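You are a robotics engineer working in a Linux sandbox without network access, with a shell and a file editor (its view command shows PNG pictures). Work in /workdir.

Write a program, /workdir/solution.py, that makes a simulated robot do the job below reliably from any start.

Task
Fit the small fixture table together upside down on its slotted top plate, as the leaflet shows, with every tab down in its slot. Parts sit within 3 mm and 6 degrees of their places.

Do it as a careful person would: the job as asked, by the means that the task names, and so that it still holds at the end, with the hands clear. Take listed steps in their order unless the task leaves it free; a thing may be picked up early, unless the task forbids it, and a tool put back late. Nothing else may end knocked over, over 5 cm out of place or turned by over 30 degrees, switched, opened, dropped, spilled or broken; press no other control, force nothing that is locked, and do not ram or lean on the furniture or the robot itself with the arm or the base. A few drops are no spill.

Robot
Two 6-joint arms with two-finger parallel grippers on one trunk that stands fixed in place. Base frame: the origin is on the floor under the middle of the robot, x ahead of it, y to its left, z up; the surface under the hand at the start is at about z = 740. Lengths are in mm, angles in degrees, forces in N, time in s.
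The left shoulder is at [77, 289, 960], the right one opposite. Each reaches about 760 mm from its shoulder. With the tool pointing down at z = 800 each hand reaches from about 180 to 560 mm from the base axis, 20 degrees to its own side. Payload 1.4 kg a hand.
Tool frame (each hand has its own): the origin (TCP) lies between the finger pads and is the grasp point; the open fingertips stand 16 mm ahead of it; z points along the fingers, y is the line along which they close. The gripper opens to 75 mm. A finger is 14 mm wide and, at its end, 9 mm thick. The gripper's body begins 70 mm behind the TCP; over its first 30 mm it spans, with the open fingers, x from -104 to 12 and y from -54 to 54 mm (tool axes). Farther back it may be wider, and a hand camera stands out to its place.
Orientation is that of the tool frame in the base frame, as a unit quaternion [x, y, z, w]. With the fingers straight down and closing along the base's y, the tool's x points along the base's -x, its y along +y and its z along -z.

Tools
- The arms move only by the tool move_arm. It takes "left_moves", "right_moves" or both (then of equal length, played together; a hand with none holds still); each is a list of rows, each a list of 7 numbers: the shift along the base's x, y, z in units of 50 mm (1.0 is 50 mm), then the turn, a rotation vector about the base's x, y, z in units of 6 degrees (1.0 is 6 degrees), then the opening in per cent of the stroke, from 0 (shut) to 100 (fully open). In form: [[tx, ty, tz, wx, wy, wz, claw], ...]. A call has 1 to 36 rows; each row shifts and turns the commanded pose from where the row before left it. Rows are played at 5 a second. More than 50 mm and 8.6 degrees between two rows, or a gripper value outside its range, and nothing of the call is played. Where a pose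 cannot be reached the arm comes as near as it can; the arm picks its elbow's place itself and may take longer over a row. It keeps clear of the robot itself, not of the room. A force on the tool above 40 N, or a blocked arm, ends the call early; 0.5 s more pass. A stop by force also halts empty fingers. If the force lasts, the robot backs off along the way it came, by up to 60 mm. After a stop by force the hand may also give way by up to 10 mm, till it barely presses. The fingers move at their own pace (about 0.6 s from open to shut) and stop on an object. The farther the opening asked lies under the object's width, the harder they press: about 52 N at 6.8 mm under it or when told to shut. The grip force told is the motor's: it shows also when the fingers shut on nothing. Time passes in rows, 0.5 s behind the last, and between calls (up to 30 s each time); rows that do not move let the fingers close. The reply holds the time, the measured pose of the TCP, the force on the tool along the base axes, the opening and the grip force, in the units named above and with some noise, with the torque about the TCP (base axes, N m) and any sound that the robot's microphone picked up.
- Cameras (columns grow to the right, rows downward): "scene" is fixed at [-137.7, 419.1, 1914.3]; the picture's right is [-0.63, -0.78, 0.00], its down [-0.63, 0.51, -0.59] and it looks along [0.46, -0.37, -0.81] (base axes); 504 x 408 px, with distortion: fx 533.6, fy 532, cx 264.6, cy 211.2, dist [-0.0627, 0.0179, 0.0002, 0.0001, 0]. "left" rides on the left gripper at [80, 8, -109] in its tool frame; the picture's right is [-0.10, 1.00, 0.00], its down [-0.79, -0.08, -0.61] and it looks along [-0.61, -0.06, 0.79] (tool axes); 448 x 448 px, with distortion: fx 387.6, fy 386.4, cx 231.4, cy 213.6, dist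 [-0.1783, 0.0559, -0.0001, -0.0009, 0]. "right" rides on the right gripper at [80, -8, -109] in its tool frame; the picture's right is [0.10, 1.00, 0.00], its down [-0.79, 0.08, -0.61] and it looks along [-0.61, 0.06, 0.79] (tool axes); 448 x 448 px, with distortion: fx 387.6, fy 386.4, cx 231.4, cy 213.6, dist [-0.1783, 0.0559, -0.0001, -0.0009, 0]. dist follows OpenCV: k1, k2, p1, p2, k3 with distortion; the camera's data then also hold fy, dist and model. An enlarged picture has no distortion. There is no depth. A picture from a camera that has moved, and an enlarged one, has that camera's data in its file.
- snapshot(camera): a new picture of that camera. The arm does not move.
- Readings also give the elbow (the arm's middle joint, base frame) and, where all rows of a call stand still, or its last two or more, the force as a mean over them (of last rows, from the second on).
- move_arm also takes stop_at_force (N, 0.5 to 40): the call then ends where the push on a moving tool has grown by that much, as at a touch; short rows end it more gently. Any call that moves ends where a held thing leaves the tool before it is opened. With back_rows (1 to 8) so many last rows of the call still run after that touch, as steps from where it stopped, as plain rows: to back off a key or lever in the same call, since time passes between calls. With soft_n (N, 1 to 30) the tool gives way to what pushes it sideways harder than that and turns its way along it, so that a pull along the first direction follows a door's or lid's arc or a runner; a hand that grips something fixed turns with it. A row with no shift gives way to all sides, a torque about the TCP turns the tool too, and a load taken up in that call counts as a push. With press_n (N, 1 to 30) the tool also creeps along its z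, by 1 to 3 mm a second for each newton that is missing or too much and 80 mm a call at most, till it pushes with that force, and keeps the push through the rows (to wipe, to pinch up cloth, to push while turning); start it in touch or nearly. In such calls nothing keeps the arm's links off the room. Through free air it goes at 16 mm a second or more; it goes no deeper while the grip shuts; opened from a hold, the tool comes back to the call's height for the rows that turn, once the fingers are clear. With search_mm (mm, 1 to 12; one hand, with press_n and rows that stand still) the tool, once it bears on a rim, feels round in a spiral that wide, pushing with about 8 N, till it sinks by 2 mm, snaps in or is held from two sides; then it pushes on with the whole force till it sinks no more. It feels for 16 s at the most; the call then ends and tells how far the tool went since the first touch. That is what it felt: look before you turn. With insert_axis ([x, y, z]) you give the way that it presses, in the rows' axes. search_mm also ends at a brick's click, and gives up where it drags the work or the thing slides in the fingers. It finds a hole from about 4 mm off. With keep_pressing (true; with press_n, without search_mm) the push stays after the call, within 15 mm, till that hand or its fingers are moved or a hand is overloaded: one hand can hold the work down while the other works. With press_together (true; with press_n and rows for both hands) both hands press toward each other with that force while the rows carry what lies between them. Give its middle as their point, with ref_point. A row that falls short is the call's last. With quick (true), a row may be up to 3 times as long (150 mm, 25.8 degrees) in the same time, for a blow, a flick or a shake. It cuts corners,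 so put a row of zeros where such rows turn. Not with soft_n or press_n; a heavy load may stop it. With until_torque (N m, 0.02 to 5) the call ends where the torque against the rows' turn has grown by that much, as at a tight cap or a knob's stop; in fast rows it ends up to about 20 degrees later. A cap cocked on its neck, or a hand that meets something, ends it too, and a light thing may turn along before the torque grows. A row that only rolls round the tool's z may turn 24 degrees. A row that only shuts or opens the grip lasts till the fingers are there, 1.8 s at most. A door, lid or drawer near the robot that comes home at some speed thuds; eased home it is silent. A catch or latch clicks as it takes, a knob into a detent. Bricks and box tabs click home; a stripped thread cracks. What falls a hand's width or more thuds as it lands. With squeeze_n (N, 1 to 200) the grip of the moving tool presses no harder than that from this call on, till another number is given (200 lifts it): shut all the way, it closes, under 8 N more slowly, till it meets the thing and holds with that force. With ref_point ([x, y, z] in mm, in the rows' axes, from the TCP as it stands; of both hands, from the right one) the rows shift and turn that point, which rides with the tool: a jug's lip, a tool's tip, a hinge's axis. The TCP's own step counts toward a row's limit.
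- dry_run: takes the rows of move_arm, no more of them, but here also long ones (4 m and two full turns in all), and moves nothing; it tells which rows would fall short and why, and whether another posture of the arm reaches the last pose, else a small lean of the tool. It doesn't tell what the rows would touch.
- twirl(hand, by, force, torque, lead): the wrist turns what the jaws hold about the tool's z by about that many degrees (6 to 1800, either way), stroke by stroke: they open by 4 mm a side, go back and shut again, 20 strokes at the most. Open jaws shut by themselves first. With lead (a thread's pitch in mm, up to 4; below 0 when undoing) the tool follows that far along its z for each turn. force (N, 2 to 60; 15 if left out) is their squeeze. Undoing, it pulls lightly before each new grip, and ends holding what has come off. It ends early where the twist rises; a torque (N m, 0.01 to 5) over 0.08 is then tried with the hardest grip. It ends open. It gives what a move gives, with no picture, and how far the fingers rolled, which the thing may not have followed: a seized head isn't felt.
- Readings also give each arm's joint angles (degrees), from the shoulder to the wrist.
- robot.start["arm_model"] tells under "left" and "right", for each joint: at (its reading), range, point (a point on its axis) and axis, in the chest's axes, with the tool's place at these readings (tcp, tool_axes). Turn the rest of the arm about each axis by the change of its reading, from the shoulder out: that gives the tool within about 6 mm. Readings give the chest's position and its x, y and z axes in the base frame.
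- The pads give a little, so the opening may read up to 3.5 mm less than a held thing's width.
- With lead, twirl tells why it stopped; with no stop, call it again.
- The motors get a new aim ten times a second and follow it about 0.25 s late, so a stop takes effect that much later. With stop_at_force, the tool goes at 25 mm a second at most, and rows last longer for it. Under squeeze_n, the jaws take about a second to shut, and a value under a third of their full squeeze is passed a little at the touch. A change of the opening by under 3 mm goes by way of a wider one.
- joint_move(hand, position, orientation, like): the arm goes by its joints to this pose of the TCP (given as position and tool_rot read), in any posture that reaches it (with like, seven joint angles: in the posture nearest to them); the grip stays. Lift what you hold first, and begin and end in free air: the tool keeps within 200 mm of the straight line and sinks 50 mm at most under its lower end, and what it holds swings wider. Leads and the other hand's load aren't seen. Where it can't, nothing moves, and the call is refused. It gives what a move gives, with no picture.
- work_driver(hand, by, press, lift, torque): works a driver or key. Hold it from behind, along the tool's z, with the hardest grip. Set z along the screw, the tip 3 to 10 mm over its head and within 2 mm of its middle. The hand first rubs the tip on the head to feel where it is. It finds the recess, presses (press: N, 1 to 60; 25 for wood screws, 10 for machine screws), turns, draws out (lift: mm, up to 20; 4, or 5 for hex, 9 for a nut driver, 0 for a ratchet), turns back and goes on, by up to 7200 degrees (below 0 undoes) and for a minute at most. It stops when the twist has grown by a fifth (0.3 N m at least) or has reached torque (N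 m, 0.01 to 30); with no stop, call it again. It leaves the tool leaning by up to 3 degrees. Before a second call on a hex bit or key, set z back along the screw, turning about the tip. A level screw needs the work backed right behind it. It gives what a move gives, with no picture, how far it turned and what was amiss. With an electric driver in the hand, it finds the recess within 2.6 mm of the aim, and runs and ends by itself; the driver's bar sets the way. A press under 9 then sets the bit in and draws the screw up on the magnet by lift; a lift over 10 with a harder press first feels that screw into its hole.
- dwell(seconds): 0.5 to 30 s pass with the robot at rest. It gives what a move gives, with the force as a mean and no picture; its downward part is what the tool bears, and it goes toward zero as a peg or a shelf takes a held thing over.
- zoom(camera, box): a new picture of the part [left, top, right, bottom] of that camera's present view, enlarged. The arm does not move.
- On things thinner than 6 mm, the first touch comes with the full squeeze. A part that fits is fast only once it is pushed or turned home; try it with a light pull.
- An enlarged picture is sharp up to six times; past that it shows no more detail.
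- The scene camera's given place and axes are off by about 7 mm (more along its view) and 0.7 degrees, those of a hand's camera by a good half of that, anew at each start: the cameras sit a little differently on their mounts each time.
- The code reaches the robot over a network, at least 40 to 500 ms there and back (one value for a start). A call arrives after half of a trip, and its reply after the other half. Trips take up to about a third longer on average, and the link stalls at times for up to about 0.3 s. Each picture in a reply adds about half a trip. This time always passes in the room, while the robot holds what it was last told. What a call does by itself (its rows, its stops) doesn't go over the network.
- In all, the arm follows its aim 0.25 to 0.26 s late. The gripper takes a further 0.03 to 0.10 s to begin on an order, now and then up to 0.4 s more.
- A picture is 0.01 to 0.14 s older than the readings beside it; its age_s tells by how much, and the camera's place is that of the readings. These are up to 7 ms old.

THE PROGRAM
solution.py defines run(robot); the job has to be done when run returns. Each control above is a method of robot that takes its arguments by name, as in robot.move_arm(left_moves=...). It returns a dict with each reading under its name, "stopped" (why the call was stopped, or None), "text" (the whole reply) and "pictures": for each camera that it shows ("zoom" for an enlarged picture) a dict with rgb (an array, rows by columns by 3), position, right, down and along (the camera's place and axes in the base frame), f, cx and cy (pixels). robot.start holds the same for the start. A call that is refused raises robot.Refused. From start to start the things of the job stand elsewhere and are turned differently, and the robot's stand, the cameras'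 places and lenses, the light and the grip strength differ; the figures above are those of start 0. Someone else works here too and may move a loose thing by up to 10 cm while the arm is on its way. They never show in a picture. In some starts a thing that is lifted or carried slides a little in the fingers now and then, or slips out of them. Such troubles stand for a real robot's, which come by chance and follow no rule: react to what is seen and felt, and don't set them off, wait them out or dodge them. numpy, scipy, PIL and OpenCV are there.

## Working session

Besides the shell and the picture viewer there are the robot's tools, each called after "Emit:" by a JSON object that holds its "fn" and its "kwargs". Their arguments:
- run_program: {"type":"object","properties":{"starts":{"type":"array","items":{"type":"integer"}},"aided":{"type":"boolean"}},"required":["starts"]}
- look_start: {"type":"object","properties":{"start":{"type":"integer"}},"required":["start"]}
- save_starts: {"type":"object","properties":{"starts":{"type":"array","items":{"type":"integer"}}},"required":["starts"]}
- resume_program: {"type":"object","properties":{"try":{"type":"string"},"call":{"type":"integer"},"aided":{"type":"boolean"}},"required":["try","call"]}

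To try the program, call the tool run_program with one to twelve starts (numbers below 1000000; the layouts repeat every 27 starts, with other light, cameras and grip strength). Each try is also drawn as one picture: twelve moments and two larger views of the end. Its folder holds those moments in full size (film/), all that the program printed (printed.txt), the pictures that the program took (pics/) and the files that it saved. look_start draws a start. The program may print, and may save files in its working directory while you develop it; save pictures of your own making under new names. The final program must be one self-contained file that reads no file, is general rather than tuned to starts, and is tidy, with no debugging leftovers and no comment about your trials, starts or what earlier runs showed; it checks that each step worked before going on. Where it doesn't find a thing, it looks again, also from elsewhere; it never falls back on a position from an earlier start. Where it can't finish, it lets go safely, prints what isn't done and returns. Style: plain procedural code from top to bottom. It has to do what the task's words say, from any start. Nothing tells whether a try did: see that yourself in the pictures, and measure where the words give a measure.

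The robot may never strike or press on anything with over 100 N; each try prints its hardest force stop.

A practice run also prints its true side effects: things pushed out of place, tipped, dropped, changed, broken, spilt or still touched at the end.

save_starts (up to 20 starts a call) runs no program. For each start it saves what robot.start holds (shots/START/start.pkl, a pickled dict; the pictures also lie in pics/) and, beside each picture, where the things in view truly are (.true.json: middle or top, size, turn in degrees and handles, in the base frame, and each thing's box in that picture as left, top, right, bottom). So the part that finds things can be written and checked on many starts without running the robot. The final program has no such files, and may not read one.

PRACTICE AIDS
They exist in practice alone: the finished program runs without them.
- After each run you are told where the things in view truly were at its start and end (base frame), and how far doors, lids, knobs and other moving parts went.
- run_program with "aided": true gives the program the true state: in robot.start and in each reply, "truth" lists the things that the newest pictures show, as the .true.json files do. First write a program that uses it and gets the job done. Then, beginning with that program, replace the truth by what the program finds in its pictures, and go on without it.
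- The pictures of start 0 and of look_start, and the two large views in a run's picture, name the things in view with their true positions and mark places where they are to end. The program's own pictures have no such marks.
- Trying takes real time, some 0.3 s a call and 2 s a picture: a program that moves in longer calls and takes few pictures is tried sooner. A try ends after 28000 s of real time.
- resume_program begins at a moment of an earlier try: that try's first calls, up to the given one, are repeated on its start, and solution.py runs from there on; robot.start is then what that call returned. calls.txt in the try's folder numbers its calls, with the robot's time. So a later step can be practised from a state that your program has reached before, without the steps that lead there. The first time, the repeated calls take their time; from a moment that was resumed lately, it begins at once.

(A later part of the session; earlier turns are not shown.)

```bash
cd /workdir; cat src/10_base.py src/20_vision.py
```

```text
import itertools

import cv2
import numpy as np
from scipy.ndimage import gaussian_filter1d, map_coordinates
from scipy.optimize import least_squares, linear_sum_assignment
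from scipy.spatial.transform import Rotation

# ---------------------------------------------------------------- the kit (mm)
# Plate frame: origin in the middle of its upper face, y along its long side.
# Sheet frame: origin in the middle of the upper edge, x along the sheet, z up.
# Leg frame: origin in the middle of the upper rim.
BENCH = 740.0
PLATE = (170.0, 250.0, 6.0)
THICK, BODY, TAB, SLOT = 4.8, 35.5, 5.5, 5.2
RACK_TOP = BENCH + 47.5
LEG, LEG_HIGH, LEG_WALL = 32.0, 90.0, 2.5
RIB_X, APRON_X, END_Y = 38.65, 76.06, 116.11
CROSS_Y = (-78.67, -26.22, 26.22, 78.67)
CELL_X, CELL_Y, HOLE_Y, HOLE_R = 57.35, 97.39, 52.45, 8.05
SHEETS = {
    "long rib": dict(length=227.0, tab_at=HOLE_Y, tab=22.0, notches=CROSS_Y,
                     places=[(x, 0.0, 90.0) for x in (-RIB_X, RIB_X)]),
    "cross rib": dict(length=147.0, tab_at=CELL_X, tab=16.0, notches=(),
                      places=[(0.0, y, 0.0) for y in CROSS_Y]),
    "long apron": dict(length=227.0, tab_at=HOLE_Y, tab=30.0, notches=(),
                       places=[(x, 0.0, 90.0) for x in (-APRON_X, APRON_X)]),
    "short apron": dict(length=157.0, tab_at=24.05, tab=24.0, notches=(),
                        places=[(0.0, y, 0.0) for y in (-END_Y, END_Y)]),
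}
HOLES = np.array([(x, y) for x in (-CELL_X, 0, CELL_X) for y in (-HOLE_Y, 0, HOLE_Y)]
                 + [(0, -CELL_Y), (0, CELL_Y)])
KINDS = [*SHEETS, "leg"]  # in the leaflet's order
MASS = {"long rib": 0.3, "cross rib": 0.2, "long apron": 0.29, "short apron": 0.21, "leg": 0.2}

HANDS = ("left", "right")
WIDE_OPEN = 75.0
JOINTS = [0, 1, 3, 4, 5, 6]
STIFFNESS = np.array([80.0, 80.0, 80.0, 10.0, 10.0, 10.0])  # of the joints, N m / rad
BENT = 44.0  # an elbow that is straighter than this has to move slowly for the readings to hold
# Ways to grip: how far the hand leans over the part, and how far from its middle it holds it.
GRIPS = [(tilt, 0.0) for tilt in (5, 12, 20, 28, 35, 42, 48)]
LONG_GRIPS = GRIPS[:5] + [(tilt, HOLE_Y) for tilt in (20, 28, 35, 42, 48)]
TRAVEL_HEIGHT = BENCH + 125.0
# Sections of a finger: tool z, its x from and to, and its thickness.
FINGER = np.array([(-62, -103, 7, 29), (-45, -80, 7, 24), (-25, -52, 6, 15), (-10, -35, 6, 9), (0, -24, 6, 7), (16, -7, 6, 3)])
FINGERTIPS = np.array([(6.0, -39.0, 16.0), (6.0, 39.0, 16.0)])


class Mishap(Exception):
    """A step did not go as it should."""


# ---------------------------------------------------------------- poses
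def turn(x):
    """Pose from a shift (mm) and a rotation vector (degrees)."""
    T = np.eye(4)
    T[:3, :3] = cv2.Rodrigues(np.radians(np.array(x[3:6], float)))[0]
    T[:3, 3] = x[:3]
    return T


def shift(x, y, z, yaw=0.0):
    return turn([x, y, z, 0, 0, yaw])


def twist(T):
    """Shift and rotation vector of a pose."""
    return np.r_[T[:3, 3], Rotation.from_matrix(T[:3, :3]).as_rotvec(degrees=True)]


def inv(T):
    out = np.eye(4)
    out[:3, :3] = T[:3, :3].T
    out[:3, 3] = -T[:3, :3].T @ T[:3, 3]
    return out


def carry(T, points):
    return np.asarray(points, float) @ T[:3, :3].T + T[:3, 3]


def yaw_of(T):
    return np.degrees(np.arctan2(T[1, 0], T[0, 0]))


def level(T, z):
    """The pose T set upright at the height z."""
    return shift(T[0, 3], T[1, 3], z, yaw_of(T))


def grid(*sides, step=7.0):
    """Points that fill a box given by the two ends of each of its sides."""
    ticks = [np.linspace(a, b, int(np.ceil((b - a) / step)) + 1) for a, b in sides]
    return np.stack(np.meshgrid(*ticks), -1).reshape(-1, 3)


def frame(axes, origin):
    T = np.eye(4)
    u, _, vt = np.linalg.svd(np.column_stack(axes))
    T[:3, :3] = u @ vt
    T[:3, 3] = origin
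    return T


def tool_pose(x, y, z, yaw=0.0, tilt=0.0):
    """Fingers down, leaning by tilt towards the heading yaw; they close across it."""
    return shift(x, y, z, yaw) @ turn([0, 0, 0, 0, 180 - tilt, 0])


def read_pose(reply, side):
    T = np.eye(4)
    T[:3, :3] = Rotation.from_quat(reply[side + "_tool_rot"]).as_matrix()
    T[:3, 3] = reply[side + "_position"]
    return T


def camera_pose(pic):
    return frame([pic["right"], pic["down"], pic["along"]], pic["position"])


# ---------------------------------------------------------------- arm model
# Unknown errors of an arm: joint zeros, give of the joints under load, place of the arm's base,
# seat of the camera. The numbers are how large each is expected to be (degrees and mm).
ERROR_SPREAD = np.r_[[2.5] * 6, [1.5] * 4, 5, 5, 3, 0.5, 0.5, 0.5, 2.5, 2.5, 5.5, 0.3, 0.3, 0.3]


def make_arm(start, side):
    model, chest = start["arm_model"][side], np.array(start["chest position"])
    axes = np.array(model["axis"])[JOINTS]
    pose = read_pose(start, side)
    arm = dict(side=side, at=np.array(model["at"])[JOINTS], range=np.array(model["range"])[JOINTS],
               points=np.array(model["point"])[JOINTS] + chest,
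               axes=axes / np.linalg.norm(axes, axis=1)[:, None],
               home=frame(model["tool_axes"], model["tcp"] + chest),
               mount=inv(pose) @ camera_pose(start["pictures"][side]),
               opening=WIDE_OPEN, errors=np.zeros(len(ERROR_SPREAD)), sights=[], tips=None, held=None, parked=False)
    arm["aim"] = inverse(arm, pose)
    return arm


def forward(arm, q):
    """Tool pose as read, and a point and the axis of each joint, at the joint angles q."""
    M, points, axes = np.eye(4), [], []
    for p, w, angle in zip(arm["points"], arm["axes"], np.radians(q - arm["at"])):
        points.append(M[:3, :3] @ p + M[:3, 3])
        axes.append(M[:3, :3] @ w)
        E = np.eye(4)
        E[:3, :3] = cv2.Rodrigues(w * angle)[0]
        E[:3, 3] = p - E[:3, :3] @ p
        M = M @ E
    return M @ arm["home"], np.array(points), np.array(axes)


def inverse(arm, T):
    """Joint angles at which the tool is read at T, with the elbow up, or None."""
    heading, sign = bearing(arm, carry(T, [-44, 0, -200])), arm["axes"][0][2]
    roll = (heading - yaw_of(T)) % 360 - 180
    q = np.array([sign * heading, 45, 65, 65, 90, sign * np.clip(roll, -115, 115)])
    for _ in range(20):
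        F, points, axes = forward(arm, q)
        miss = np.r_[T[:3, 3] - F[:3, 3], 200 * cv2.Rodrigues(T[:3, :3] @ F[:3, :3].T)[0][:, 0]]
        if np.abs(miss).max() < 0.02:
            return q
        J = np.vstack([np.cross(axes, F[:3, 3] - points).T, 200 * axes.T])
        step = np.degrees(np.linalg.solve(J.T @ J + 25 * np.eye(6), J.T @ miss))
        q = q + step * min(1, 20 / np.abs(step).max())
        q[2] = max(q[2], 15)
    return None


def bearing(arm, point):
    """The heading from the arm's base to a point."""
    way = np.asarray(point)[:2] - arm["points"][0][:2]
    return np.degrees(np.arctan2(way[1], way[0]))


def joint_load(arm, q):
    """How much the hand and what it holds weigh on the four middle joints."""
    T, points, axes = forward(arm, q)
    mass = MASS[arm["held"]["kind"]] if arm["held"] else 0.0
    levers = [np.cross(carry(T, c) - points, [0, 0, -1]) for c in ([-44, 0, -120], [0, 0, 10])]
    return ((levers[0] + 0.25 * mass * levers[1]) * axes).sum(1)[1:5] / 400


def model_pose(arm, q, load, errors):
    give = np.r_[0, (errors[6:10] + [0.5, 2, 2, 0.5]) * load, 0]
    base = shift(*arm["points"][0])
    return base @ turn(errors[10:16]) @ inv(base) @ forward(arm, q + errors[:6] + give)[0]


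def true_pose(arm, q):
    """Where the tool truly is when its joints read q."""
    return model_pose(arm, q, joint_load(arm, q), arm["errors"])


def true_mount(arm):
    return arm["mount"] @ turn(arm["errors"][16:])


def joints_for(arm, T):
    """What the joints have to read for the tool to be truly at T, or None."""
    q = inverse(arm, shift(*(20 * (arm["points"][1] - T[:3, 3]) / np.linalg.norm(arm["points"][1] - T[:3, 3]))) @ T)
    for _ in range(3):
        if q is not None:
            q = inverse(arm, forward(arm, q)[0] @ inv(true_pose(arm, q)) @ T)
    return q


def slack(arm, q):
    """How far the arm is from its limits (degrees or mm): the joints' ends, a stretched elbow, its own shoulder."""
    if q is None:
        return -99.0
    low = np.maximum(arm["range"][:, 0], [-180, -180, 25, -180, -180, -180])
    T, points, _ = forward(arm, q)
    return min((q - low).min(), (arm["range"][:, 1] - q).min(), np.linalg.norm(carry(T, [90, 0, -120]) - points[1]) - 74)


def at_ease(arm, T):
    """Whether the arm holds the tool pose T with room to spare and a well bent elbow."""
    q = joints_for(arm, T)
    return slack(arm, q) > 4 and q[2] > BENT - 5


# ---------------------------------------------------------------- pictures
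def project(pic, points):
    """Pixels of points given in the camera's frame."""
    depth = np.maximum(points[..., 2], 1.0)
    x, y = np.clip(points[..., 0] / depth, -1.3, 1.3), np.clip(points[..., 1] / depth, -1.3, 1.3)
    k1, k2, p1, p2, k3 = pic.get("dist", np.zeros(5))
    r2 = x * x + y * y
    gain = 1 + r2 * (k1 + r2 * (k2 + r2 * k3))
    u = x * gain + 2 * p1 * x * y + p2 * (r2 + 2 * x * x)
    v = y * gain + 2 * p2 * x * y + p1 * (r2 + 2 * y * y)
    return np.stack([pic["f"] * u + pic["cx"], pic.get("fy", pic["f"]) * v + pic["cy"]], -1)


def rays(pic, pixels):
    """Directions, in the camera's frame, in which these pixels look."""
    K = np.array([[pic["f"], 0, pic["cx"]], [0, pic.get("fy", pic["f"]), pic["cy"]], [0, 0, 1]])
    flat = cv2.undistortPoints(np.array(pixels, float).reshape(-1, 1, 2), K, np.array(pic.get("dist", np.zeros(5))))
    return np.c_[flat[:, 0], np.ones(len(flat))]


def on_plane(pic, camera, pixels, z):
    """Points at the height z that these pixels show."""
    way = rays(pic, pixels) @ camera[:3, :3].T
    return camera[:3, 3] + way * ((z - camera[2, 3]) / np.minimum(way[:, 2], -1e-3))[:, None]


def sample(image, pixels, order=1):
    return map_coordinates(image, [pixels[..., 1], pixels[..., 0]], order=order, mode="nearest")


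def gripper_mask(arm, pic, opening):
    """The pixels that the gripper hides from its own camera."""
    mask = np.zeros(pic["rgb"].shape[:2], np.uint8)
    to_camera = inv(true_mount(arm))
    solids = [[(x, y, z) for x in (-20, 8) for y in np.linspace(-1, 1, 8) * max(54, opening / 2 + 30) for z in (-61, -85)]]
    for s in (-1, 1):
        for low, high in zip(FINGER[:-1], FINGER[1:]):
            solids.append([(x, s * (opening / 2 + y), z) for z, back, front, thick in (low, high)
                           for x in (back, front) for y in (0, thick)])
    for corners in solids:
        pixels = project(pic, carry(to_camera, corners))
        cv2.fillConvexPoly(mask, cv2.convexHull(pixels.round().astype(np.int32)), 1)
    return cv2.dilate(mask, np.ones((9, 9), np.uint8)) > 0


def prepare(pic, arm, opening):
    """Adds the smoothed colours, their gradients and the gripper's mask to a picture."""
    colours = cv2.GaussianBlur(np.sqrt(pic["rgb"].astype(np.float32) + 10), (0, 0), 0.7) * 20
    pic["colours"] = np.moveaxis(colours, 2, 0)
    soft = cv2.GaussianBlur(colours, (0, 0), 1.3)
    gx, gy = cv2.Sobel(soft, -1, 1, 0) / 8, cv2.Sobel(soft, -1, 0, 1) / 8
    pic["slopes"] = np.dstack([gx[..., 0], gy[..., 0], (gx * gx).mean(2), (gx * gy).mean(2), (gy * gy).mean(2)])
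    pic["hidden"] = gripper_mask(arm, pic, opening) if arm else np.zeros(colours.shape[:2], bool)
    return pic


# ---------------------------------------------------------------- edge models
# An edge model has a row for each point on an edge: the point, the edge's direction, the way
# across it, and 1 where the picture is known to get brighter that way (else 0).
def line(a, b, across, step, signed=0):
    a, b = np.array(a, float), np.array(b, float)
    length = np.linalg.norm(b - a)
    count = max(2, int(round(length / step)))
    share = (np.arange(count) + 0.5) / count
    return np.c_[a + share[:, None] * (b - a), np.tile(np.r_[(b - a) / length, across, signed], (count, 1))]


def rectangle(x, y, z, long_x, long_y, step, outward=1, signed=0, trim=0.8):
    a, b, rows = long_x / 2, long_y / 2, []
    for s in (-1, 1):
        rows.append(line((x + s * a, y - b + trim, z), (x + s * a, y + b - trim, z), (s * outward, 0, 0), step, signed))
        rows.append(line((x - a + trim, y + s * b, z), (x + a - trim, y + s * b, z), (0, s * outward, 0), step, signed))
    return np.vstack(rows)


def moved(T, model):
    return np.c_[carry(T, model[:, :3]), model[:, 3:6] @ T[:3, :3].T, model[:, 6:9] @ T[:3, :3].T, model[:, 9]]


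def plate_model():
    rows = [rectangle(0, 0, 0, *PLATE[:2], 9, outward=-1, signed=1)]
    for sheet in SHEETS.values():
        for x, y, yaw in sheet["places"]:
            for s in (-1, 1):
                slot = rectangle(s * sheet["tab_at"], 0, 0, sheet["tab"] + 0.4, SLOT, 5, signed=1, trim=1.2)
                rows.append(moved(shift(x, y, 0, yaw), slot))
    for x, y in HOLES:
        for angle in np.arange(12) * np.pi / 6:
            c, s = np.cos(angle), np.sin(angle)
            rows.append([[x + HOLE_R * c, y + HOLE_R * s, 0, -s, c, 0, c, s, 0, 1]])
    return np.vstack(rows)


PLATE_MODEL = plate_model()


def top_model(kind, step=4):
    """The outline of a part's upper face."""
    if kind == "leg":
        return np.vstack([rectangle(0, 0, 0, LEG, LEG, step / 2, outward=-1, trim=3.5),
                          rectangle(0, 0, 0, LEG - 2 * LEG_WALL, LEG - 2 * LEG_WALL, step / 2, signed=1, trim=2)])
    sheet = SHEETS[kind]
    cuts = [-sheet["length"] / 2] + [x + s * (SLOT / 2 + 1.0) for x in sheet["notches"] for s in (-1, 1)]
    cuts.append(sheet["length"] / 2)
    return np.vstack([rectangle((a + b) / 2, 0, 0, b - a, 4.6 if sheet["notches"] else 5.1, step, outward=-1, trim=1.0)
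                      for a, b in zip(cuts[::2], cuts[1::2])])


def box_of(kind, T):
    """A part as a box: the pose of its middle and its half sizes."""
    size = (LEG, LEG, LEG_HIGH) if kind == "leg" else (SHEETS[kind]["length"], THICK, BODY)
    return T @ shift(0, 0, -size[2] / 2), np.array(size) / 2


def unblocked(points, eye, boxes, margin=1.2):
    """Which points the eye sees past these boxes."""
    free = np.ones(len(points), bool)
    for T, half in boxes:
        a, b = carry(inv(T), points), carry(inv(T), eye)
        with np.errstate(divide="ignore", invalid="ignore"):
            t = (np.array([-1, 1])[:, None, None] * (half + margin) - a) / (b - a)
        free &= np.maximum(t.min(0).max(1), 0) > np.minimum(t.max(0).min(1), 1)
    return free


def in_sight(pic, pixels, border=4):
    rows, columns = pic["hidden"].shape
    inside = (pixels >= border).all(-1) & (pixels < [columns - border, rows - border]).all(-1)
    return inside & ~sample(pic["hidden"], pixels, 0)


def edge_pixels(pic, T, model):
    """Pixels of a model at the pose T (camera frame), the normals there, and how the pixels follow the pose."""
    points = model[:, :3]
    pixels = project(pic, carry(T, points))
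    along = project(pic, carry(T, points + 0.1 * model[:, 3:6])) - pixels
    normal = along[:, ::-1] * [1, -1] / (np.linalg.norm(along, axis=1)[:, None] + 1e-9)
    across = project(pic, carry(T, points + 0.1 * model[:, 6:9])) - pixels
    normal *= np.where((across * normal).sum(1) < 0, -1, 1)[:, None]
    follow = np.stack([project(pic, carry(T @ turn(0.01 * e), points)) - pixels for e in np.eye(6)], 2) / 0.01
    return pixels, normal, follow


def search(pic, T, model, spans):
    """Tries shifts and turns of the model about its origin; spans holds the values for each of the six."""
    pixels, normal, follow = edge_pixels(pic, T, model)
    tries = np.array(list(itertools.product(*spans)), np.float32)
    nx, ny = normal.T.astype(np.float32)
    rows, columns = pic["hidden"].shape
    slopes = np.where(pic["hidden"][..., None], 0, pic["slopes"])
    slopes[[0, -1]] = slopes[:, [0, -1]] = 0
    scores = []
    for chunk in np.array_split(tries, len(tries) // 500 + 1):
        u = np.clip(pixels[:, 0] + chunk @ follow[:, 0].T + 0.5, 0, columns - 1).astype(int)
        v = np.clip(pixels[:, 1] + chunk @ follow[:, 1].T + 0.5, 0, rows - 1).astype(int)
        g = slopes[v, u]
        either = np.sqrt(np.maximum(g[..., 2] * nx * nx + 2 * g[..., 3] * nx * ny + g[..., 4] * ny * ny, 0))
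        sideways = np.sqrt(np.maximum(g[..., 2] + g[..., 4] - either ** 2, 0))
        strength = np.where(model[:, 9] > 0, g[..., 0] * nx + g[..., 1] * ny, either)
        scores.append(np.sqrt(np.clip(strength - sideways, 0, 16)).sum(1))
    return T @ turn(tries[np.concatenate(scores).argmax()])


def find_edges(pic, pixels, normal, signed, reach):
    """How far along each normal the nearest clear edge lies, and whether there is one."""
    steps = np.arange(-reach - 1, reach + 1.01, 0.5)
    spots = pixels[:, None] + steps[None, :, None] * normal[:, None]
    along = normal[:, None, ::-1] * [1, -1]
    profile = np.array([sample(c, spots - along) + sample(c, spots + along) for c in pic["colours"]]) / 2
    slope = 2 * gaussian_filter1d(profile, 1.0, axis=2, order=1, mode="nearest")
    strength = np.where(signed[:, None] > 0, slope[0], np.sqrt((slope ** 2).mean(0)))
    peaks = (strength[:, 1:-1] >= strength[:, :-2]) & (strength[:, 1:-1] > strength[:, 2:]) & (strength[:, 1:-1] > 2.5)
    merit = peaks * np.sqrt(np.abs(strength[:, 1:-1])) * np.exp(-(steps[1:-1] / reach) ** 2)
    k, i = merit.argmax(1) + 1, np.arange(len(pixels))
    a, b, c = strength[i, k - 1], strength[i, k], strength[i, k + 1]
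    return steps[k] + 0.25 * (a - c) / np.minimum(a - 2 * b + c, -1e-6), merit.max(1) > 0


def refine(pic, T, model, prior, spread, reaches=(4, 3, 2, 2)):
    """Pulls the pose T (camera frame) onto the picture's edges, kept near prior by spread.

    Returns the pose, the share of the model's visible points that lie on an edge, their number,
    and how uncertain each of the pose's six numbers is left."""
    weights = np.diag(1 / np.array(spread, float) ** 2)
    for reach in reaches:
        pixels, normal, follow = edge_pixels(pic, T, model)
        seen = in_sight(pic, pixels)
        if seen.sum() < 4:
            return prior, 0.0, 0, np.array(spread, float)
        miss, found = find_edges(pic, pixels[seen], normal[seen], model[seen, 9], reach)
        J = np.einsum("ij,ijk->ik", normal[seen], follow[seen])
        x, back = np.zeros(6), twist(inv(T) @ prior)
        for scale in (reach / 2, reach / 4, 0.5, 0.5):
            w = found / (1 + ((miss - J @ x) / scale) ** 2) / 0.8 ** 2
            H = J.T @ (w[:, None] * J) + weights
            x = np.linalg.solve(H, J.T @ (w * miss) + weights @ back)
        T = T @ turn(x)
    good = found & (np.abs(miss - J @ x) < 1.0)
    return T, good.mean(), int(good.sum()), np.sqrt(np.diag(np.linalg.inv(H)))


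def span(reach, step):
    return np.arange(-reach, reach + step / 2, step) if reach else [0.0]
```

```bash
cd /workdir; cat src/25_find.py src/30_motion.py
```

```text
# ---------------------------------------------------------------- finding things
def lay_flat(pic, z, step, channel):
    """One colour of a picture laid on the level z (rows along y), what of it is seen, and its first corner."""
    camera = pic["camera"]
    spots = on_plane(pic, camera, np.mgrid[0:449:16, 0:449:16].reshape(2, -1).T, z)
    spots = spots[np.linalg.norm(spots - camera[:3, 3], axis=1) < 620]
    low, high = spots.min(0)[:2], spots.max(0)[:2]
    y, x = np.mgrid[low[1]:high[1]:step, low[0]:high[0]:step]
    pixels = project(pic, carry(inv(camera), np.dstack([x, y, np.full_like(x, z)])))
    values = cv2.remap(pic["colours"][channel], pixels.astype(np.float32), None, cv2.INTER_LINEAR,
                       borderMode=cv2.BORDER_REPLICATE)
    return values, in_sight(pic, pixels), low


def band_pass(image, seen, fine, coarse):
    weight = seen.astype(np.float32)
    near, far = (cv2.GaussianBlur(image * weight, (0, 0), s) / (cv2.GaussianBlur(weight, (0, 0), s) + 1e-3)
                 for s in (fine, coarse))
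    return (near - far) * weight


def plate_pattern(yaw, step, size):
    """The plate seen from above: 1 on the steel, 0 in its openings and around it."""
    y, x = (np.mgrid[:3 * size, :3 * size] - (3 * size - 1) / 2) * step / 3
    c, s = np.cos(np.radians(yaw)), np.sin(np.radians(yaw))
    x, y = np.abs(c * x + s * y), np.abs(c * y - s * x)
    steel = (x < PLATE[0] / 2) & (y < PLATE[1] / 2)
    for a, b in HOLES[(HOLES >= 0).all(1)]:
        steel &= np.hypot(x - a, y - b) > HOLE_R
    for sheet in SHEETS.values():
        for a, b, turned in sheet["places"]:
            along, across = (y, x - a) if turned else (x, y - b)
            steel &= (np.abs(along - sheet["tab_at"]) > sheet["tab"] / 2) | (np.abs(across) > SLOT / 2)
    return cv2.resize(steel.astype(np.float32), (size, size), interpolation=cv2.INTER_AREA)


def find_plate(pic):
    """The plate's pose in the camera's frame, or None."""
    step, size = 2.5, 131
    red, seen, low = lay_flat(pic, BENCH + PLATE[2], step, 0)
    marks = np.pad(np.tanh(band_pass(red, seen, 1, 4) / 12), size // 2)
    pattern, guesses = band_pass(plate_pattern(0, step, size), np.ones((size, size)), 1.3, 4), []
    for yaw, scale in itertools.product(range(0, 180, 4), (0.94, 1, 1.06)):
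        turned = cv2.warpAffine(pattern, cv2.getRotationMatrix2D((size // 2, size // 2), -yaw, scale), (size, size))
        _, score, _, at = cv2.minMaxLoc(cv2.matchTemplate(marks, turned, cv2.TM_CCORR))
        guesses.append((score / scale, yaw, scale, at))
    for _, yaw, scale, at in sorted(guesses, reverse=True)[:6]:
        T = inv(pic["camera"]) @ shift(*(low + step * np.array(at)), BENCH + PLATE[2], yaw)
        T[:3, 3] /= scale
        T = search(pic, T, PLATE_MODEL[::2], [span(3, 1.5), span(3, 1.5), span(8, 8), span(4, 4), span(4, 4), span(2, 2)])
        T, share, count, _ = refine(pic, T, PLATE_MODEL, T, [20, 20, 20, 5, 5, 5], (6, 5, 4, 3, 2, 2))
        if share > 0.7 and count > 130:
            return T
    return None


def find_fingertips(arm, pics):
    """Directions in which the camera sees the open fingers' tips; the fingers stay dark in all pictures."""
    bright, tips = cv2.GaussianBlur(np.max([pic["rgb"].max(2) for pic in pics], 0), (0, 0), 0.7), []
    expected = project(pics[0], carry(inv(arm["mount"]), FINGERTIPS))
    for u, v in expected.round().astype(int) - 40:
        patch = bright[v:v + 111, u:u + 81]
        dark = patch < 0.6 * np.percentile(patch, 6) + 0.4 * np.percentile(patch[:12], 10)
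        labels = cv2.connectedComponents(cv2.morphologyEx(np.uint8(dark), cv2.MORPH_OPEN, np.ones((3, 3))))[1]
        finger = labels == np.bincount(labels[-1], dark[-1]).argmax()
        row = finger.any(1).argmax()
        if not 0 < row < 85 or finger[row + 2].sum() > 14:
            return None
        tips.append((u + np.flatnonzero(finger[row + 2]).mean(), v + row - 0.5))
    apart = np.diff(tips, axis=0) - np.diff(expected, axis=0)
    return rays(pics[0], tips)[:, :2] if (np.abs(apart) < [28, 7]).all() else None


def peaks(score, least, apart):
    """Rows and columns of the highest places of a map, best first."""
    tops = (score > least) & (score == cv2.dilate(score, np.ones(apart, np.uint8)))
    return sorted(zip(*np.nonzero(tops)), key=lambda at: -score[at])


def fit_top(pic, kind, T, reach, boxes=(), height=1.5):
    """Fits a part's upper face near the pose T. Returns its pose and the share of its outline that was met."""
    model = top_model(kind)
    model = model[unblocked(carry(T, model[:, :3]), pic["camera"][:3, 3], boxes)]
    prior = inv(pic["camera"]) @ T
    if in_sight(pic, project(pic, carry(prior, model[:, :3]))).sum() < 0.5 * len(top_model(kind)):
        return None, 0.0
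    if kind == "leg":
        spans, spread = [span(reach, 1), span(reach, 1), [0], [0], [0], span(6, 3)], [5, 5, height, 0.3, 0.3, 10]
    else:
        spans, spread = [[0], span(reach, 0.5), [0], [0], [0], span(1.5, 0.5)], [3, 5, height, 0.2, 0.3, 3]
    seen, share, _, _ = refine(pic, search(pic, prior, model, spans), model, prior, spread, (2, 2, 2))
    return pic["camera"] @ seen, share


def leg_guesses(pic):
    """Places where a picture shows something like the bright rim and the dark mouth of a leg."""
    step, size = 1.6, 25
    blue, seen, low = lay_flat(pic, BENCH + LEG_HIGH, step, 2)
    blue = np.log(cv2.GaussianBlur(blue, (0, 0), 0.6))
    y, x = (np.mgrid[:size, :size] - size // 2) * step
    yaws, scores = range(0, 90, 10), []
    for yaw in np.radians(yaws):
        sides = []
        for angle in yaw + np.arange(4) * np.pi / 2:
            out, along = x * np.cos(angle) + y * np.sin(angle), y * np.cos(angle) - x * np.sin(angle)
            rim, mouth = ((np.abs(out - at) < 1.3) & (np.abs(along) < at - 2) for at in (LEG / 2 - 1.2, LEG / 2 - 6.5))
            sides.append(cv2.filter2D(blue, -1, np.float32(rim / rim.sum() - mouth / mouth.sum())))
        scores.append(np.min(sides, 0))
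    best = np.max(scores, 0) * cv2.erode(seen.astype(np.uint8), np.ones((17, 17), np.uint8), borderValue=0)
    return [(best[at], shift(*(low + step * np.array(at[::-1])), BENCH + LEG_HIGH, yaws[np.argmax(scores, 0)[at]]))
            for at in peaks(best, 0.16, (17, 17))[:8]]


def leg_is_plain(pic, T):
    """Whether the picture shows an even, dark body under the rim at T."""
    eye = carry(inv(T), pic["camera"][:3, 3])
    axis = np.abs(eye[:2]).argmax()
    face = grid((np.sign(eye[axis]) * LEG / 2,) * 2, (-9, 9), (-70, -12), step=4)[:, [axis, 1 - axis, 2]]
    pixels = project(pic, carry(inv(pic["camera"]) @ T, face))
    red = sample(pic["colours"][0], pixels[in_sight(pic, pixels)])
    return len(red) < 10 or np.percentile(red, 80) < 1.16 * np.percentile(red, 20)


def nearest_views(pics, point, count):
    """The pictures that show a point from nearest."""
    seeing = [pic for pic in pics if in_sight(pic, project(pic, carry(inv(pic["camera"]), [point])), 10)[0]]
    return sorted(seeing, key=lambda pic: np.linalg.norm(pic["camera"][:3, 3] - point))[:count]


def find_legs(pics):
    """The poses of the legs that stand on the bench in these pictures, the surest first."""
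    legs = []
    guesses = [guess for pic in pics for guess in leg_guesses(pic) if leg_is_plain(pic, guess[1])]
    for _, T in sorted(guesses, key=lambda guess: -guess[0]):
        if all(np.linalg.norm(T[:2, 3] - leg[:2, 3]) > LEG - 4 for leg in legs):
            boxes = [box_of("leg", leg) for leg in legs]
            fits = [fit_top(pic, "leg", T, 5, boxes) for pic in nearest_views(pics, T[:3, 3], 3)]
            fits = sorted([fit for fit in fits if fit[0] is not None], key=lambda fit: -fit[1])
            if fits and fits[0][1] > 0.6 and np.mean([fit[1] for fit in fits]) > 0.5:
                legs.append(level(fits[0][0], BENCH + LEG_HIGH))
    return legs


def ridge(image, step):
    """By what share a strip as wide as a sheet, running along the rows, outshines both its sides."""
    middle, apart = cv2.blur(image, (3, 2 * int(1.5 / step) + 1)), int(round(6 / step))
    return 1 - np.maximum(np.roll(middle, apart, 0), np.roll(middle, -apart, 0)) / np.maximum(middle, 1)


def sheet_guesses(pic):
    """Places where a picture shows a long bright strip at the height of a sheet in its rack."""
    step = 2.0
    blue, seen, low = lay_flat(pic, RACK_TOP, step, 2)
    size, guesses = int(np.hypot(*blue.shape)), []
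    seen = cv2.erode(seen.astype(np.uint8), np.ones((7, 7), np.uint8), borderValue=0)
    for yaw in range(-88, 90, 4):
        A = cv2.getRotationMatrix2D((blue.shape[1] / 2, blue.shape[0] / 2), yaw, 1)
        A[:, 2] += (size - np.array(blue.shape[::-1])) / 2
        strips = np.clip(ridge(cv2.warpAffine(blue, A, (size, size)), step), -0.05, 0.25)
        score = cv2.blur(strips * cv2.warpAffine(seen, A, (size, size)), (int(80 / step), 1))
        for row, column in peaks(score, 0.13, (7, 61)):
            spot = cv2.invertAffineTransform(A) @ [column, row, 1]
            guesses.append((score[row, column], shift(*(low + step * spot), RACK_TOP, yaw)))
    return guesses


def strip_profile(pic, T, boxes):
    """The bright strip near the pose T: its pose, and its brightness along it (NaN where it can't be told)."""
    across, along = np.mgrid[-20:21, -240:241]
    points = carry(T, np.dstack([along, across, 0 * along]))
    pixels = project(pic, carry(inv(pic["camera"]), points))
    seen = in_sight(pic, pixels[20]) & (np.linalg.norm(points[20] - pic["camera"][:3, 3], axis=1) < 700)
    seen &= unblocked(points[20], pic["camera"][:3, 3], boxes, 5)
    core = seen & (np.abs(along[0]) < 60)
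    if core.sum() < 50:
        return None, None
    patch = sample(pic["colours"][2], pixels)
    strips, columns = np.clip(ridge(patch, 1), -0.05, 0.4), np.arange(481)
    lines = list(itertools.product(span(6, 0.5), span(0.05, 0.005)))
    rows = np.array([20 + offset + slope * along[0] for offset, slope in lines])
    scores = map_coordinates(strips, [rows, columns + 0 * rows], order=1)
    best = (np.maximum(scores, 0) * seen * np.exp(-(along[0] / 120) ** 2)).sum(1).argmax()
    red, blue = (map_coordinates(image, [rows[best], columns], order=1) for image in (sample(pic["colours"][0], pixels), patch))
    if np.median(scores[best][core]) < 0.16 or np.median((blue / red)[core]) < 0.815:  # wood is not grey
        return None, np.where(seen, 0.0, np.nan)
    middle, left, right = (np.mean([map_coordinates(patch, [rows[best] + side + d, columns], order=1, mode="nearest")
                                    for d in (-1, 0, 1)], 0) for side in (0, -6, 6))
    top = np.percentile(middle[core], 60)
    seen &= np.minimum(left, right) < 0.9 * top
    return T @ shift(0, lines[best][0], 0, np.degrees(lines[best][1])), np.where(seen, np.minimum(middle / top, 1.08), np.nan)


def sheet_scores(profile):
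    """How well each kind of sheet, with its middle at each place, explains a strip's brightness."""
    scores = []
    for sheet in SHEETS.values():
        half = sheet["length"] / 2
        score = np.convolve(np.nan_to_num(np.clip(profile - 0.85, -0.2, 0.05)), np.ones(int(sheet["length"])), "same") / 25
        for s in (-1, 1):
            inside, outside = (np.mean([np.roll(profile, -int(s * (half + side * d))) for d in (1.5, 2.5, 3.5, 4.5)], 0)
                               for side in (-1, 1))
            score += np.nan_to_num(np.minimum(inside - outside, 0.2))
        for x in sheet["notches"]:
            notch, beside = (np.mean([np.roll(profile, -int(round(x + d))) for d in ds], 0)
                             for ds in ((-2, -1, 0, 1, 2), (-10, -8, 8, 10)))
            score += np.nan_to_num(np.minimum(beside - notch, 0.15) - 0.03)
        scores.append(score)
    return cv2.blur(np.array(scores), (3, 1))


def find_sheets(pics, boxes):
    """The sheets that stand in their racks in these pictures: for each, its score and pose as each kind."""
    sheets, tried = [], []
    for _, T in sorted([guess for pic in pics for guess in sheet_guesses(pic)], key=lambda guess: -guess[0]):
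        if any((np.abs(carry(inv(other), T[:3, 3])[:2]) < [reach, 22]).all() for other, reach in tried):
            continue
        views = [(np.linalg.norm(pic["camera"][:3, 3] - T[:3, 3]), *strip_profile(pic, T, boxes))
                 for pic in nearest_views(pics, T[:3, 3], 4)]
        views = [view for view in views if view[2] is not None]
        good = [view for view in views if view[1] is not None]
        tried.append((T, 40))
        if good and 2 * len(good) >= len(views) + (len(views) == 2):
            scores = sum(sheet_scores(profile) / distance ** 3 for distance, _, profile in good)
            scores = scores[:, 150:331] / sum(1 / view[0] ** 3 for view in good)
            if scores.max() > 0.2:
                sheets.append({kind: (row.max(), good[0][1] @ shift(row.argmax() - 90, 0, 0)) for kind, row in zip(SHEETS, scores)})
                kind = list(SHEETS)[scores.max(1).argmax()]
                tried.append((sheets[-1][kind][1], SHEETS[kind]["length"] / 2 + 40))
    return sheets


def sort_sheets(sheets, kinds):
    """Gives these kinds to the sheets that suit them best. Returns the kinds and poses of those that were found."""
    scores = np.array([[sheet[kind][0] for kind in kinds] for sheet in sheets]).reshape(len(sheets), len(kinds))
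    return [(kinds[j], sheets[i][kinds[j]][1]) for i, j in zip(*linear_sum_assignment(-scores))
            if scores[i, j] > max(0.2, max(score for score, _ in sheets[i].values()) - 0.15)]


def place_sheet(pic, kind, expected, boxes):
    """The pose of a sheet that is expected in its rack, or None if the picture doesn't show it there."""
    T, profile = strip_profile(pic, expected, boxes)
    if T is None:
        return None
    scores = dict(zip(SHEETS, sheet_scores(profile)[:, 222:259]))
    if scores[kind].max() < max(0.2, np.max(list(scores.values())) - 0.15):
        return None
    return T @ shift(scores[kind].argmax() - 18, 0, 0)


# ---------------------------------------------------------------- room for the hand
def hand_points(opening):
    """Points on the fingers, the gripper's body and the camera, in the tool's frame."""
    points = [grid((-104, 12), (-54, 54), (-62, -62), step=12), grid((72, 102), (-21, 21), (-134, -104), step=10),
              grid((12, 72), (-8, 8), (-112, -112), step=12)]
    for z in np.linspace(FINGER[0, 0], FINGER[-1, 0], 20):
        back, front, thick = (np.interp(z, FINGER[:, 0], FINGER[:, i]) for i in (1, 2, 3))
        finger = grid((back, front), (opening / 2, opening / 2 + thick), (z, z))
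        points += [finger, finger * [1, -1, 1]]
    return np.vstack(points)


def part_points(kind):
    """Points on a part, in its own frame."""
    if kind == "leg":
        return grid((-LEG / 2, LEG / 2), (-LEG / 2, LEG / 2), (-LEG_HIGH, 0), step=16)
    return grid((-SHEETS[kind]["length"] / 2, SHEETS[kind]["length"] / 2), (0, 0), (-BODY - TAB, 0), step=10)


def gap(points, boxes):
    """The least distance from the points to the boxes."""
    return min([np.linalg.norm(np.maximum(np.abs(carry(inv(T), points)) - half, 0), axis=1).min()
                for T, half in boxes] + [np.inf])


def in_hand(arm):
    """The held part's pose in the tool's frame."""
    return true_mount(arm) @ arm["held"]["seen"]


def way_up(arm, T, points):
    """Joint angles from the tool pose T straight up, till these points are above all things or the reach ends."""
    way, missing = [], TRAVEL_HEIGHT - carry(T, points)[:, 2].min()
    for height in np.linspace(0, max(missing, 0), int(max(missing, 0) // 25) + 2 * (missing > 0) + (missing <= 0)):
        q = joints_for(arm, shift(0, 0, height) @ T)
        if way and (slack(arm, q) < 0 or height > 55 and q[2] < BENT - 8):
            break
        way.append(q)
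    return way


def lifted(arm, q, points):
    """The joint angles q with the shoulder raised till these points are above all things."""
    q = q.copy()
    while carry(true_pose(arm, q), points)[:, 2].min() < TRAVEL_HEIGHT - 2 and q[1] > -30:
        q[1], q[3] = q[1] - 1, max(q[3], min(q[3] + 1, 82))
    return q


# ---------------------------------------------------------------- moving
def play(job, arm, rows, **options):
    """Plays rows of [shift in mm, turn in degrees] with the arm's present opening."""
    claw = min(100.0, 100 * arm["opening"] / WIDE_OPEN)
    rows = [[*map(float, np.array(row) / [50, 50, 50, 6, 6, 6]), float(claw)] for row in rows]
    for first in range(0, len(rows), 36):
        job["reply"] = job["robot"].move_arm(**{arm["side"] + "_moves": rows[first:first + 36]}, **options)
        if job["reply"]["stopped"]:
            arm["aim"] = joints_now(job, arm)
            raise Mishap(f"the {arm['side']} arm was stopped: {job['reply']['stopped']}")


def joints_now(job, arm):
    q = inverse(arm, read_pose(job["reply"], arm["side"]))
    return np.array(job["reply"][arm["side"] + "_joint angles"])[JOINTS] if q is None else q


def where(job, arm):
    """The tool's true pose now."""
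    return true_pose(arm, joints_now(job, arm))


def opening_now(job, arm):
    return job["reply"][arm["side"] + "_gripper_width"]


def step_between(A, B):
    return np.r_[B[:3, 3] - A[:3, 3], twist(B @ inv(A))[3:]]


def steer(job, arm, keys, rest=0, speed=40):
    """Takes the joints' aim through the keys: joint angles, each with the least number of rows to spend on it."""
    rows, last = [], forward(arm, arm["aim"])[0]
    for q, count in keys:
        start = arm["aim"]
        count = max(count, int(abs(min(q[2], BENT) - min(start[2], BENT)) / 1.3))
        while True:
            poses = [last] + [forward(arm, start + (q - start) * (i + 1) / count)[0] for i in range(count)]
            steps = np.array([step_between(A, B) for A, B in zip(poses, poses[1:])])
            if (np.linalg.norm(steps.reshape(-1, 2, 3), axis=2) <= [speed, 8.4]).all():
                break
            count += 1
        rows += list(steps)
        arm["aim"], last = q, poses[-1]
    play(job, arm, rows + [np.zeros(6)] * rest)


def loaded(arm, q, force=(0, 0, 0), at=(0, 0, 0), torque=(0, 0, 0)):
    """The aim at which the soft joints rest at q, carry the held part and push with a force at a point of it."""
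    T, points, axes = forward(arm, q)
    torques = axes @ torque
    if arm["held"]:
        part = T @ in_hand(arm)
        for point, push in (((0, 0, -18), (0, 0, 9.81 * MASS[arm["held"]["kind"]])), (at, force)):
            torques = torques + np.cross(axes, (carry(part, point) - points) / 1000) @ push
    return q + np.degrees(torques / STIFFNESS)


def aim_for(arm, T, **push):
    q = joints_for(arm, T)
    if slack(arm, q) < -3:
        raise Mishap(f"a pose is out of the {arm['side']} arm's reach")
    return loaded(arm, q, **push)


def settle(job, arm, T, gain=0.6):
    """Learns from an arm that rests in free air how far its aim has to lead for the tool to be at T."""
    arm["aim"] = arm["aim"] - gain * (joints_for(arm, T) - joints_now(job, arm))


def travel(job, arm, T, opening=None):
    """Up, across above all things, and straight down to the tool pose T; the fingers take a new opening up there."""
    opening = arm["opening"] if opening is None else opening
    points = hand_points(max(opening, opening_now(job, arm)))[::3]
    if arm["held"]:
        points = np.vstack([points, carry(in_hand(arm), part_points(arm["held"]["kind"]))])
    aim_for(arm, T)
    up, down = way_up(arm, where(job, arm), points), way_up(arm, T, points)[::-1]
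    up[0] = joints_now(job, arm)
    count = int(np.abs(down[0] - up[-1]).max() // 7) + 2
    across = [lifted(arm, q, points) for q in np.linspace(up[-1], down[0], count)]
    keys = [(loaded(arm, q), 1) for q in up[1:] + across + down]
    if arm["held"]:
        keys[0], keys[-1] = (keys[0][0], 3), (keys[-1][0], 3)
    if opening != arm["opening"] and len(up) > 1:
        steer(job, arm, keys[:len(up)])
        keys = keys[len(up):]
    arm["opening"] = opening
    steer(job, arm, keys, rest=1 if down[-1][2] > BENT else 6)
    settle(job, arm, T)


def set_claw(job, arm, opening):
    arm["opening"] = opening
    play(job, arm, [np.zeros(6)])


def outward(arm):
    return 1 if arm["side"] == "left" else -1


def fan_pose(arm, heading, radius, z, tilt):
    """A tool pose at this distance from the arm's base, facing away from it; the heading counts outward."""
    return shift(*arm["points"][0][:2], 0, outward(arm) * heading) @ tool_pose(radius, 0, z, 0, tilt)


def park(job, arm):
    if not arm["parked"]:
        travel(job, arm, fan_pose(arm, 40, 260, 980, 0))
    arm["parked"] = True


def take_turn(job, arm):
    """Gets the other arm out of this one's way."""
    for other in job["arms"]:
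        if other is not arm:
            park(job, other)
    arm["parked"] = False


def look(job, arm):
    """A picture from the hand, with the joints' readings and the camera's pose by the arm's model."""
    pic = job["robot"].snapshot(camera=arm["side"])["pictures"][arm["side"]]
    prepare(pic, arm, opening_now(job, arm))
    pic["side"], pic["joints"] = arm["side"], inverse(arm, camera_pose(pic) @ inv(arm["mount"]))
    if pic["joints"] is None:
        pic["joints"] = joints_now(job, arm)
    pic["camera"] = true_pose(arm, pic["joints"]) @ true_mount(arm)
    return pic
```

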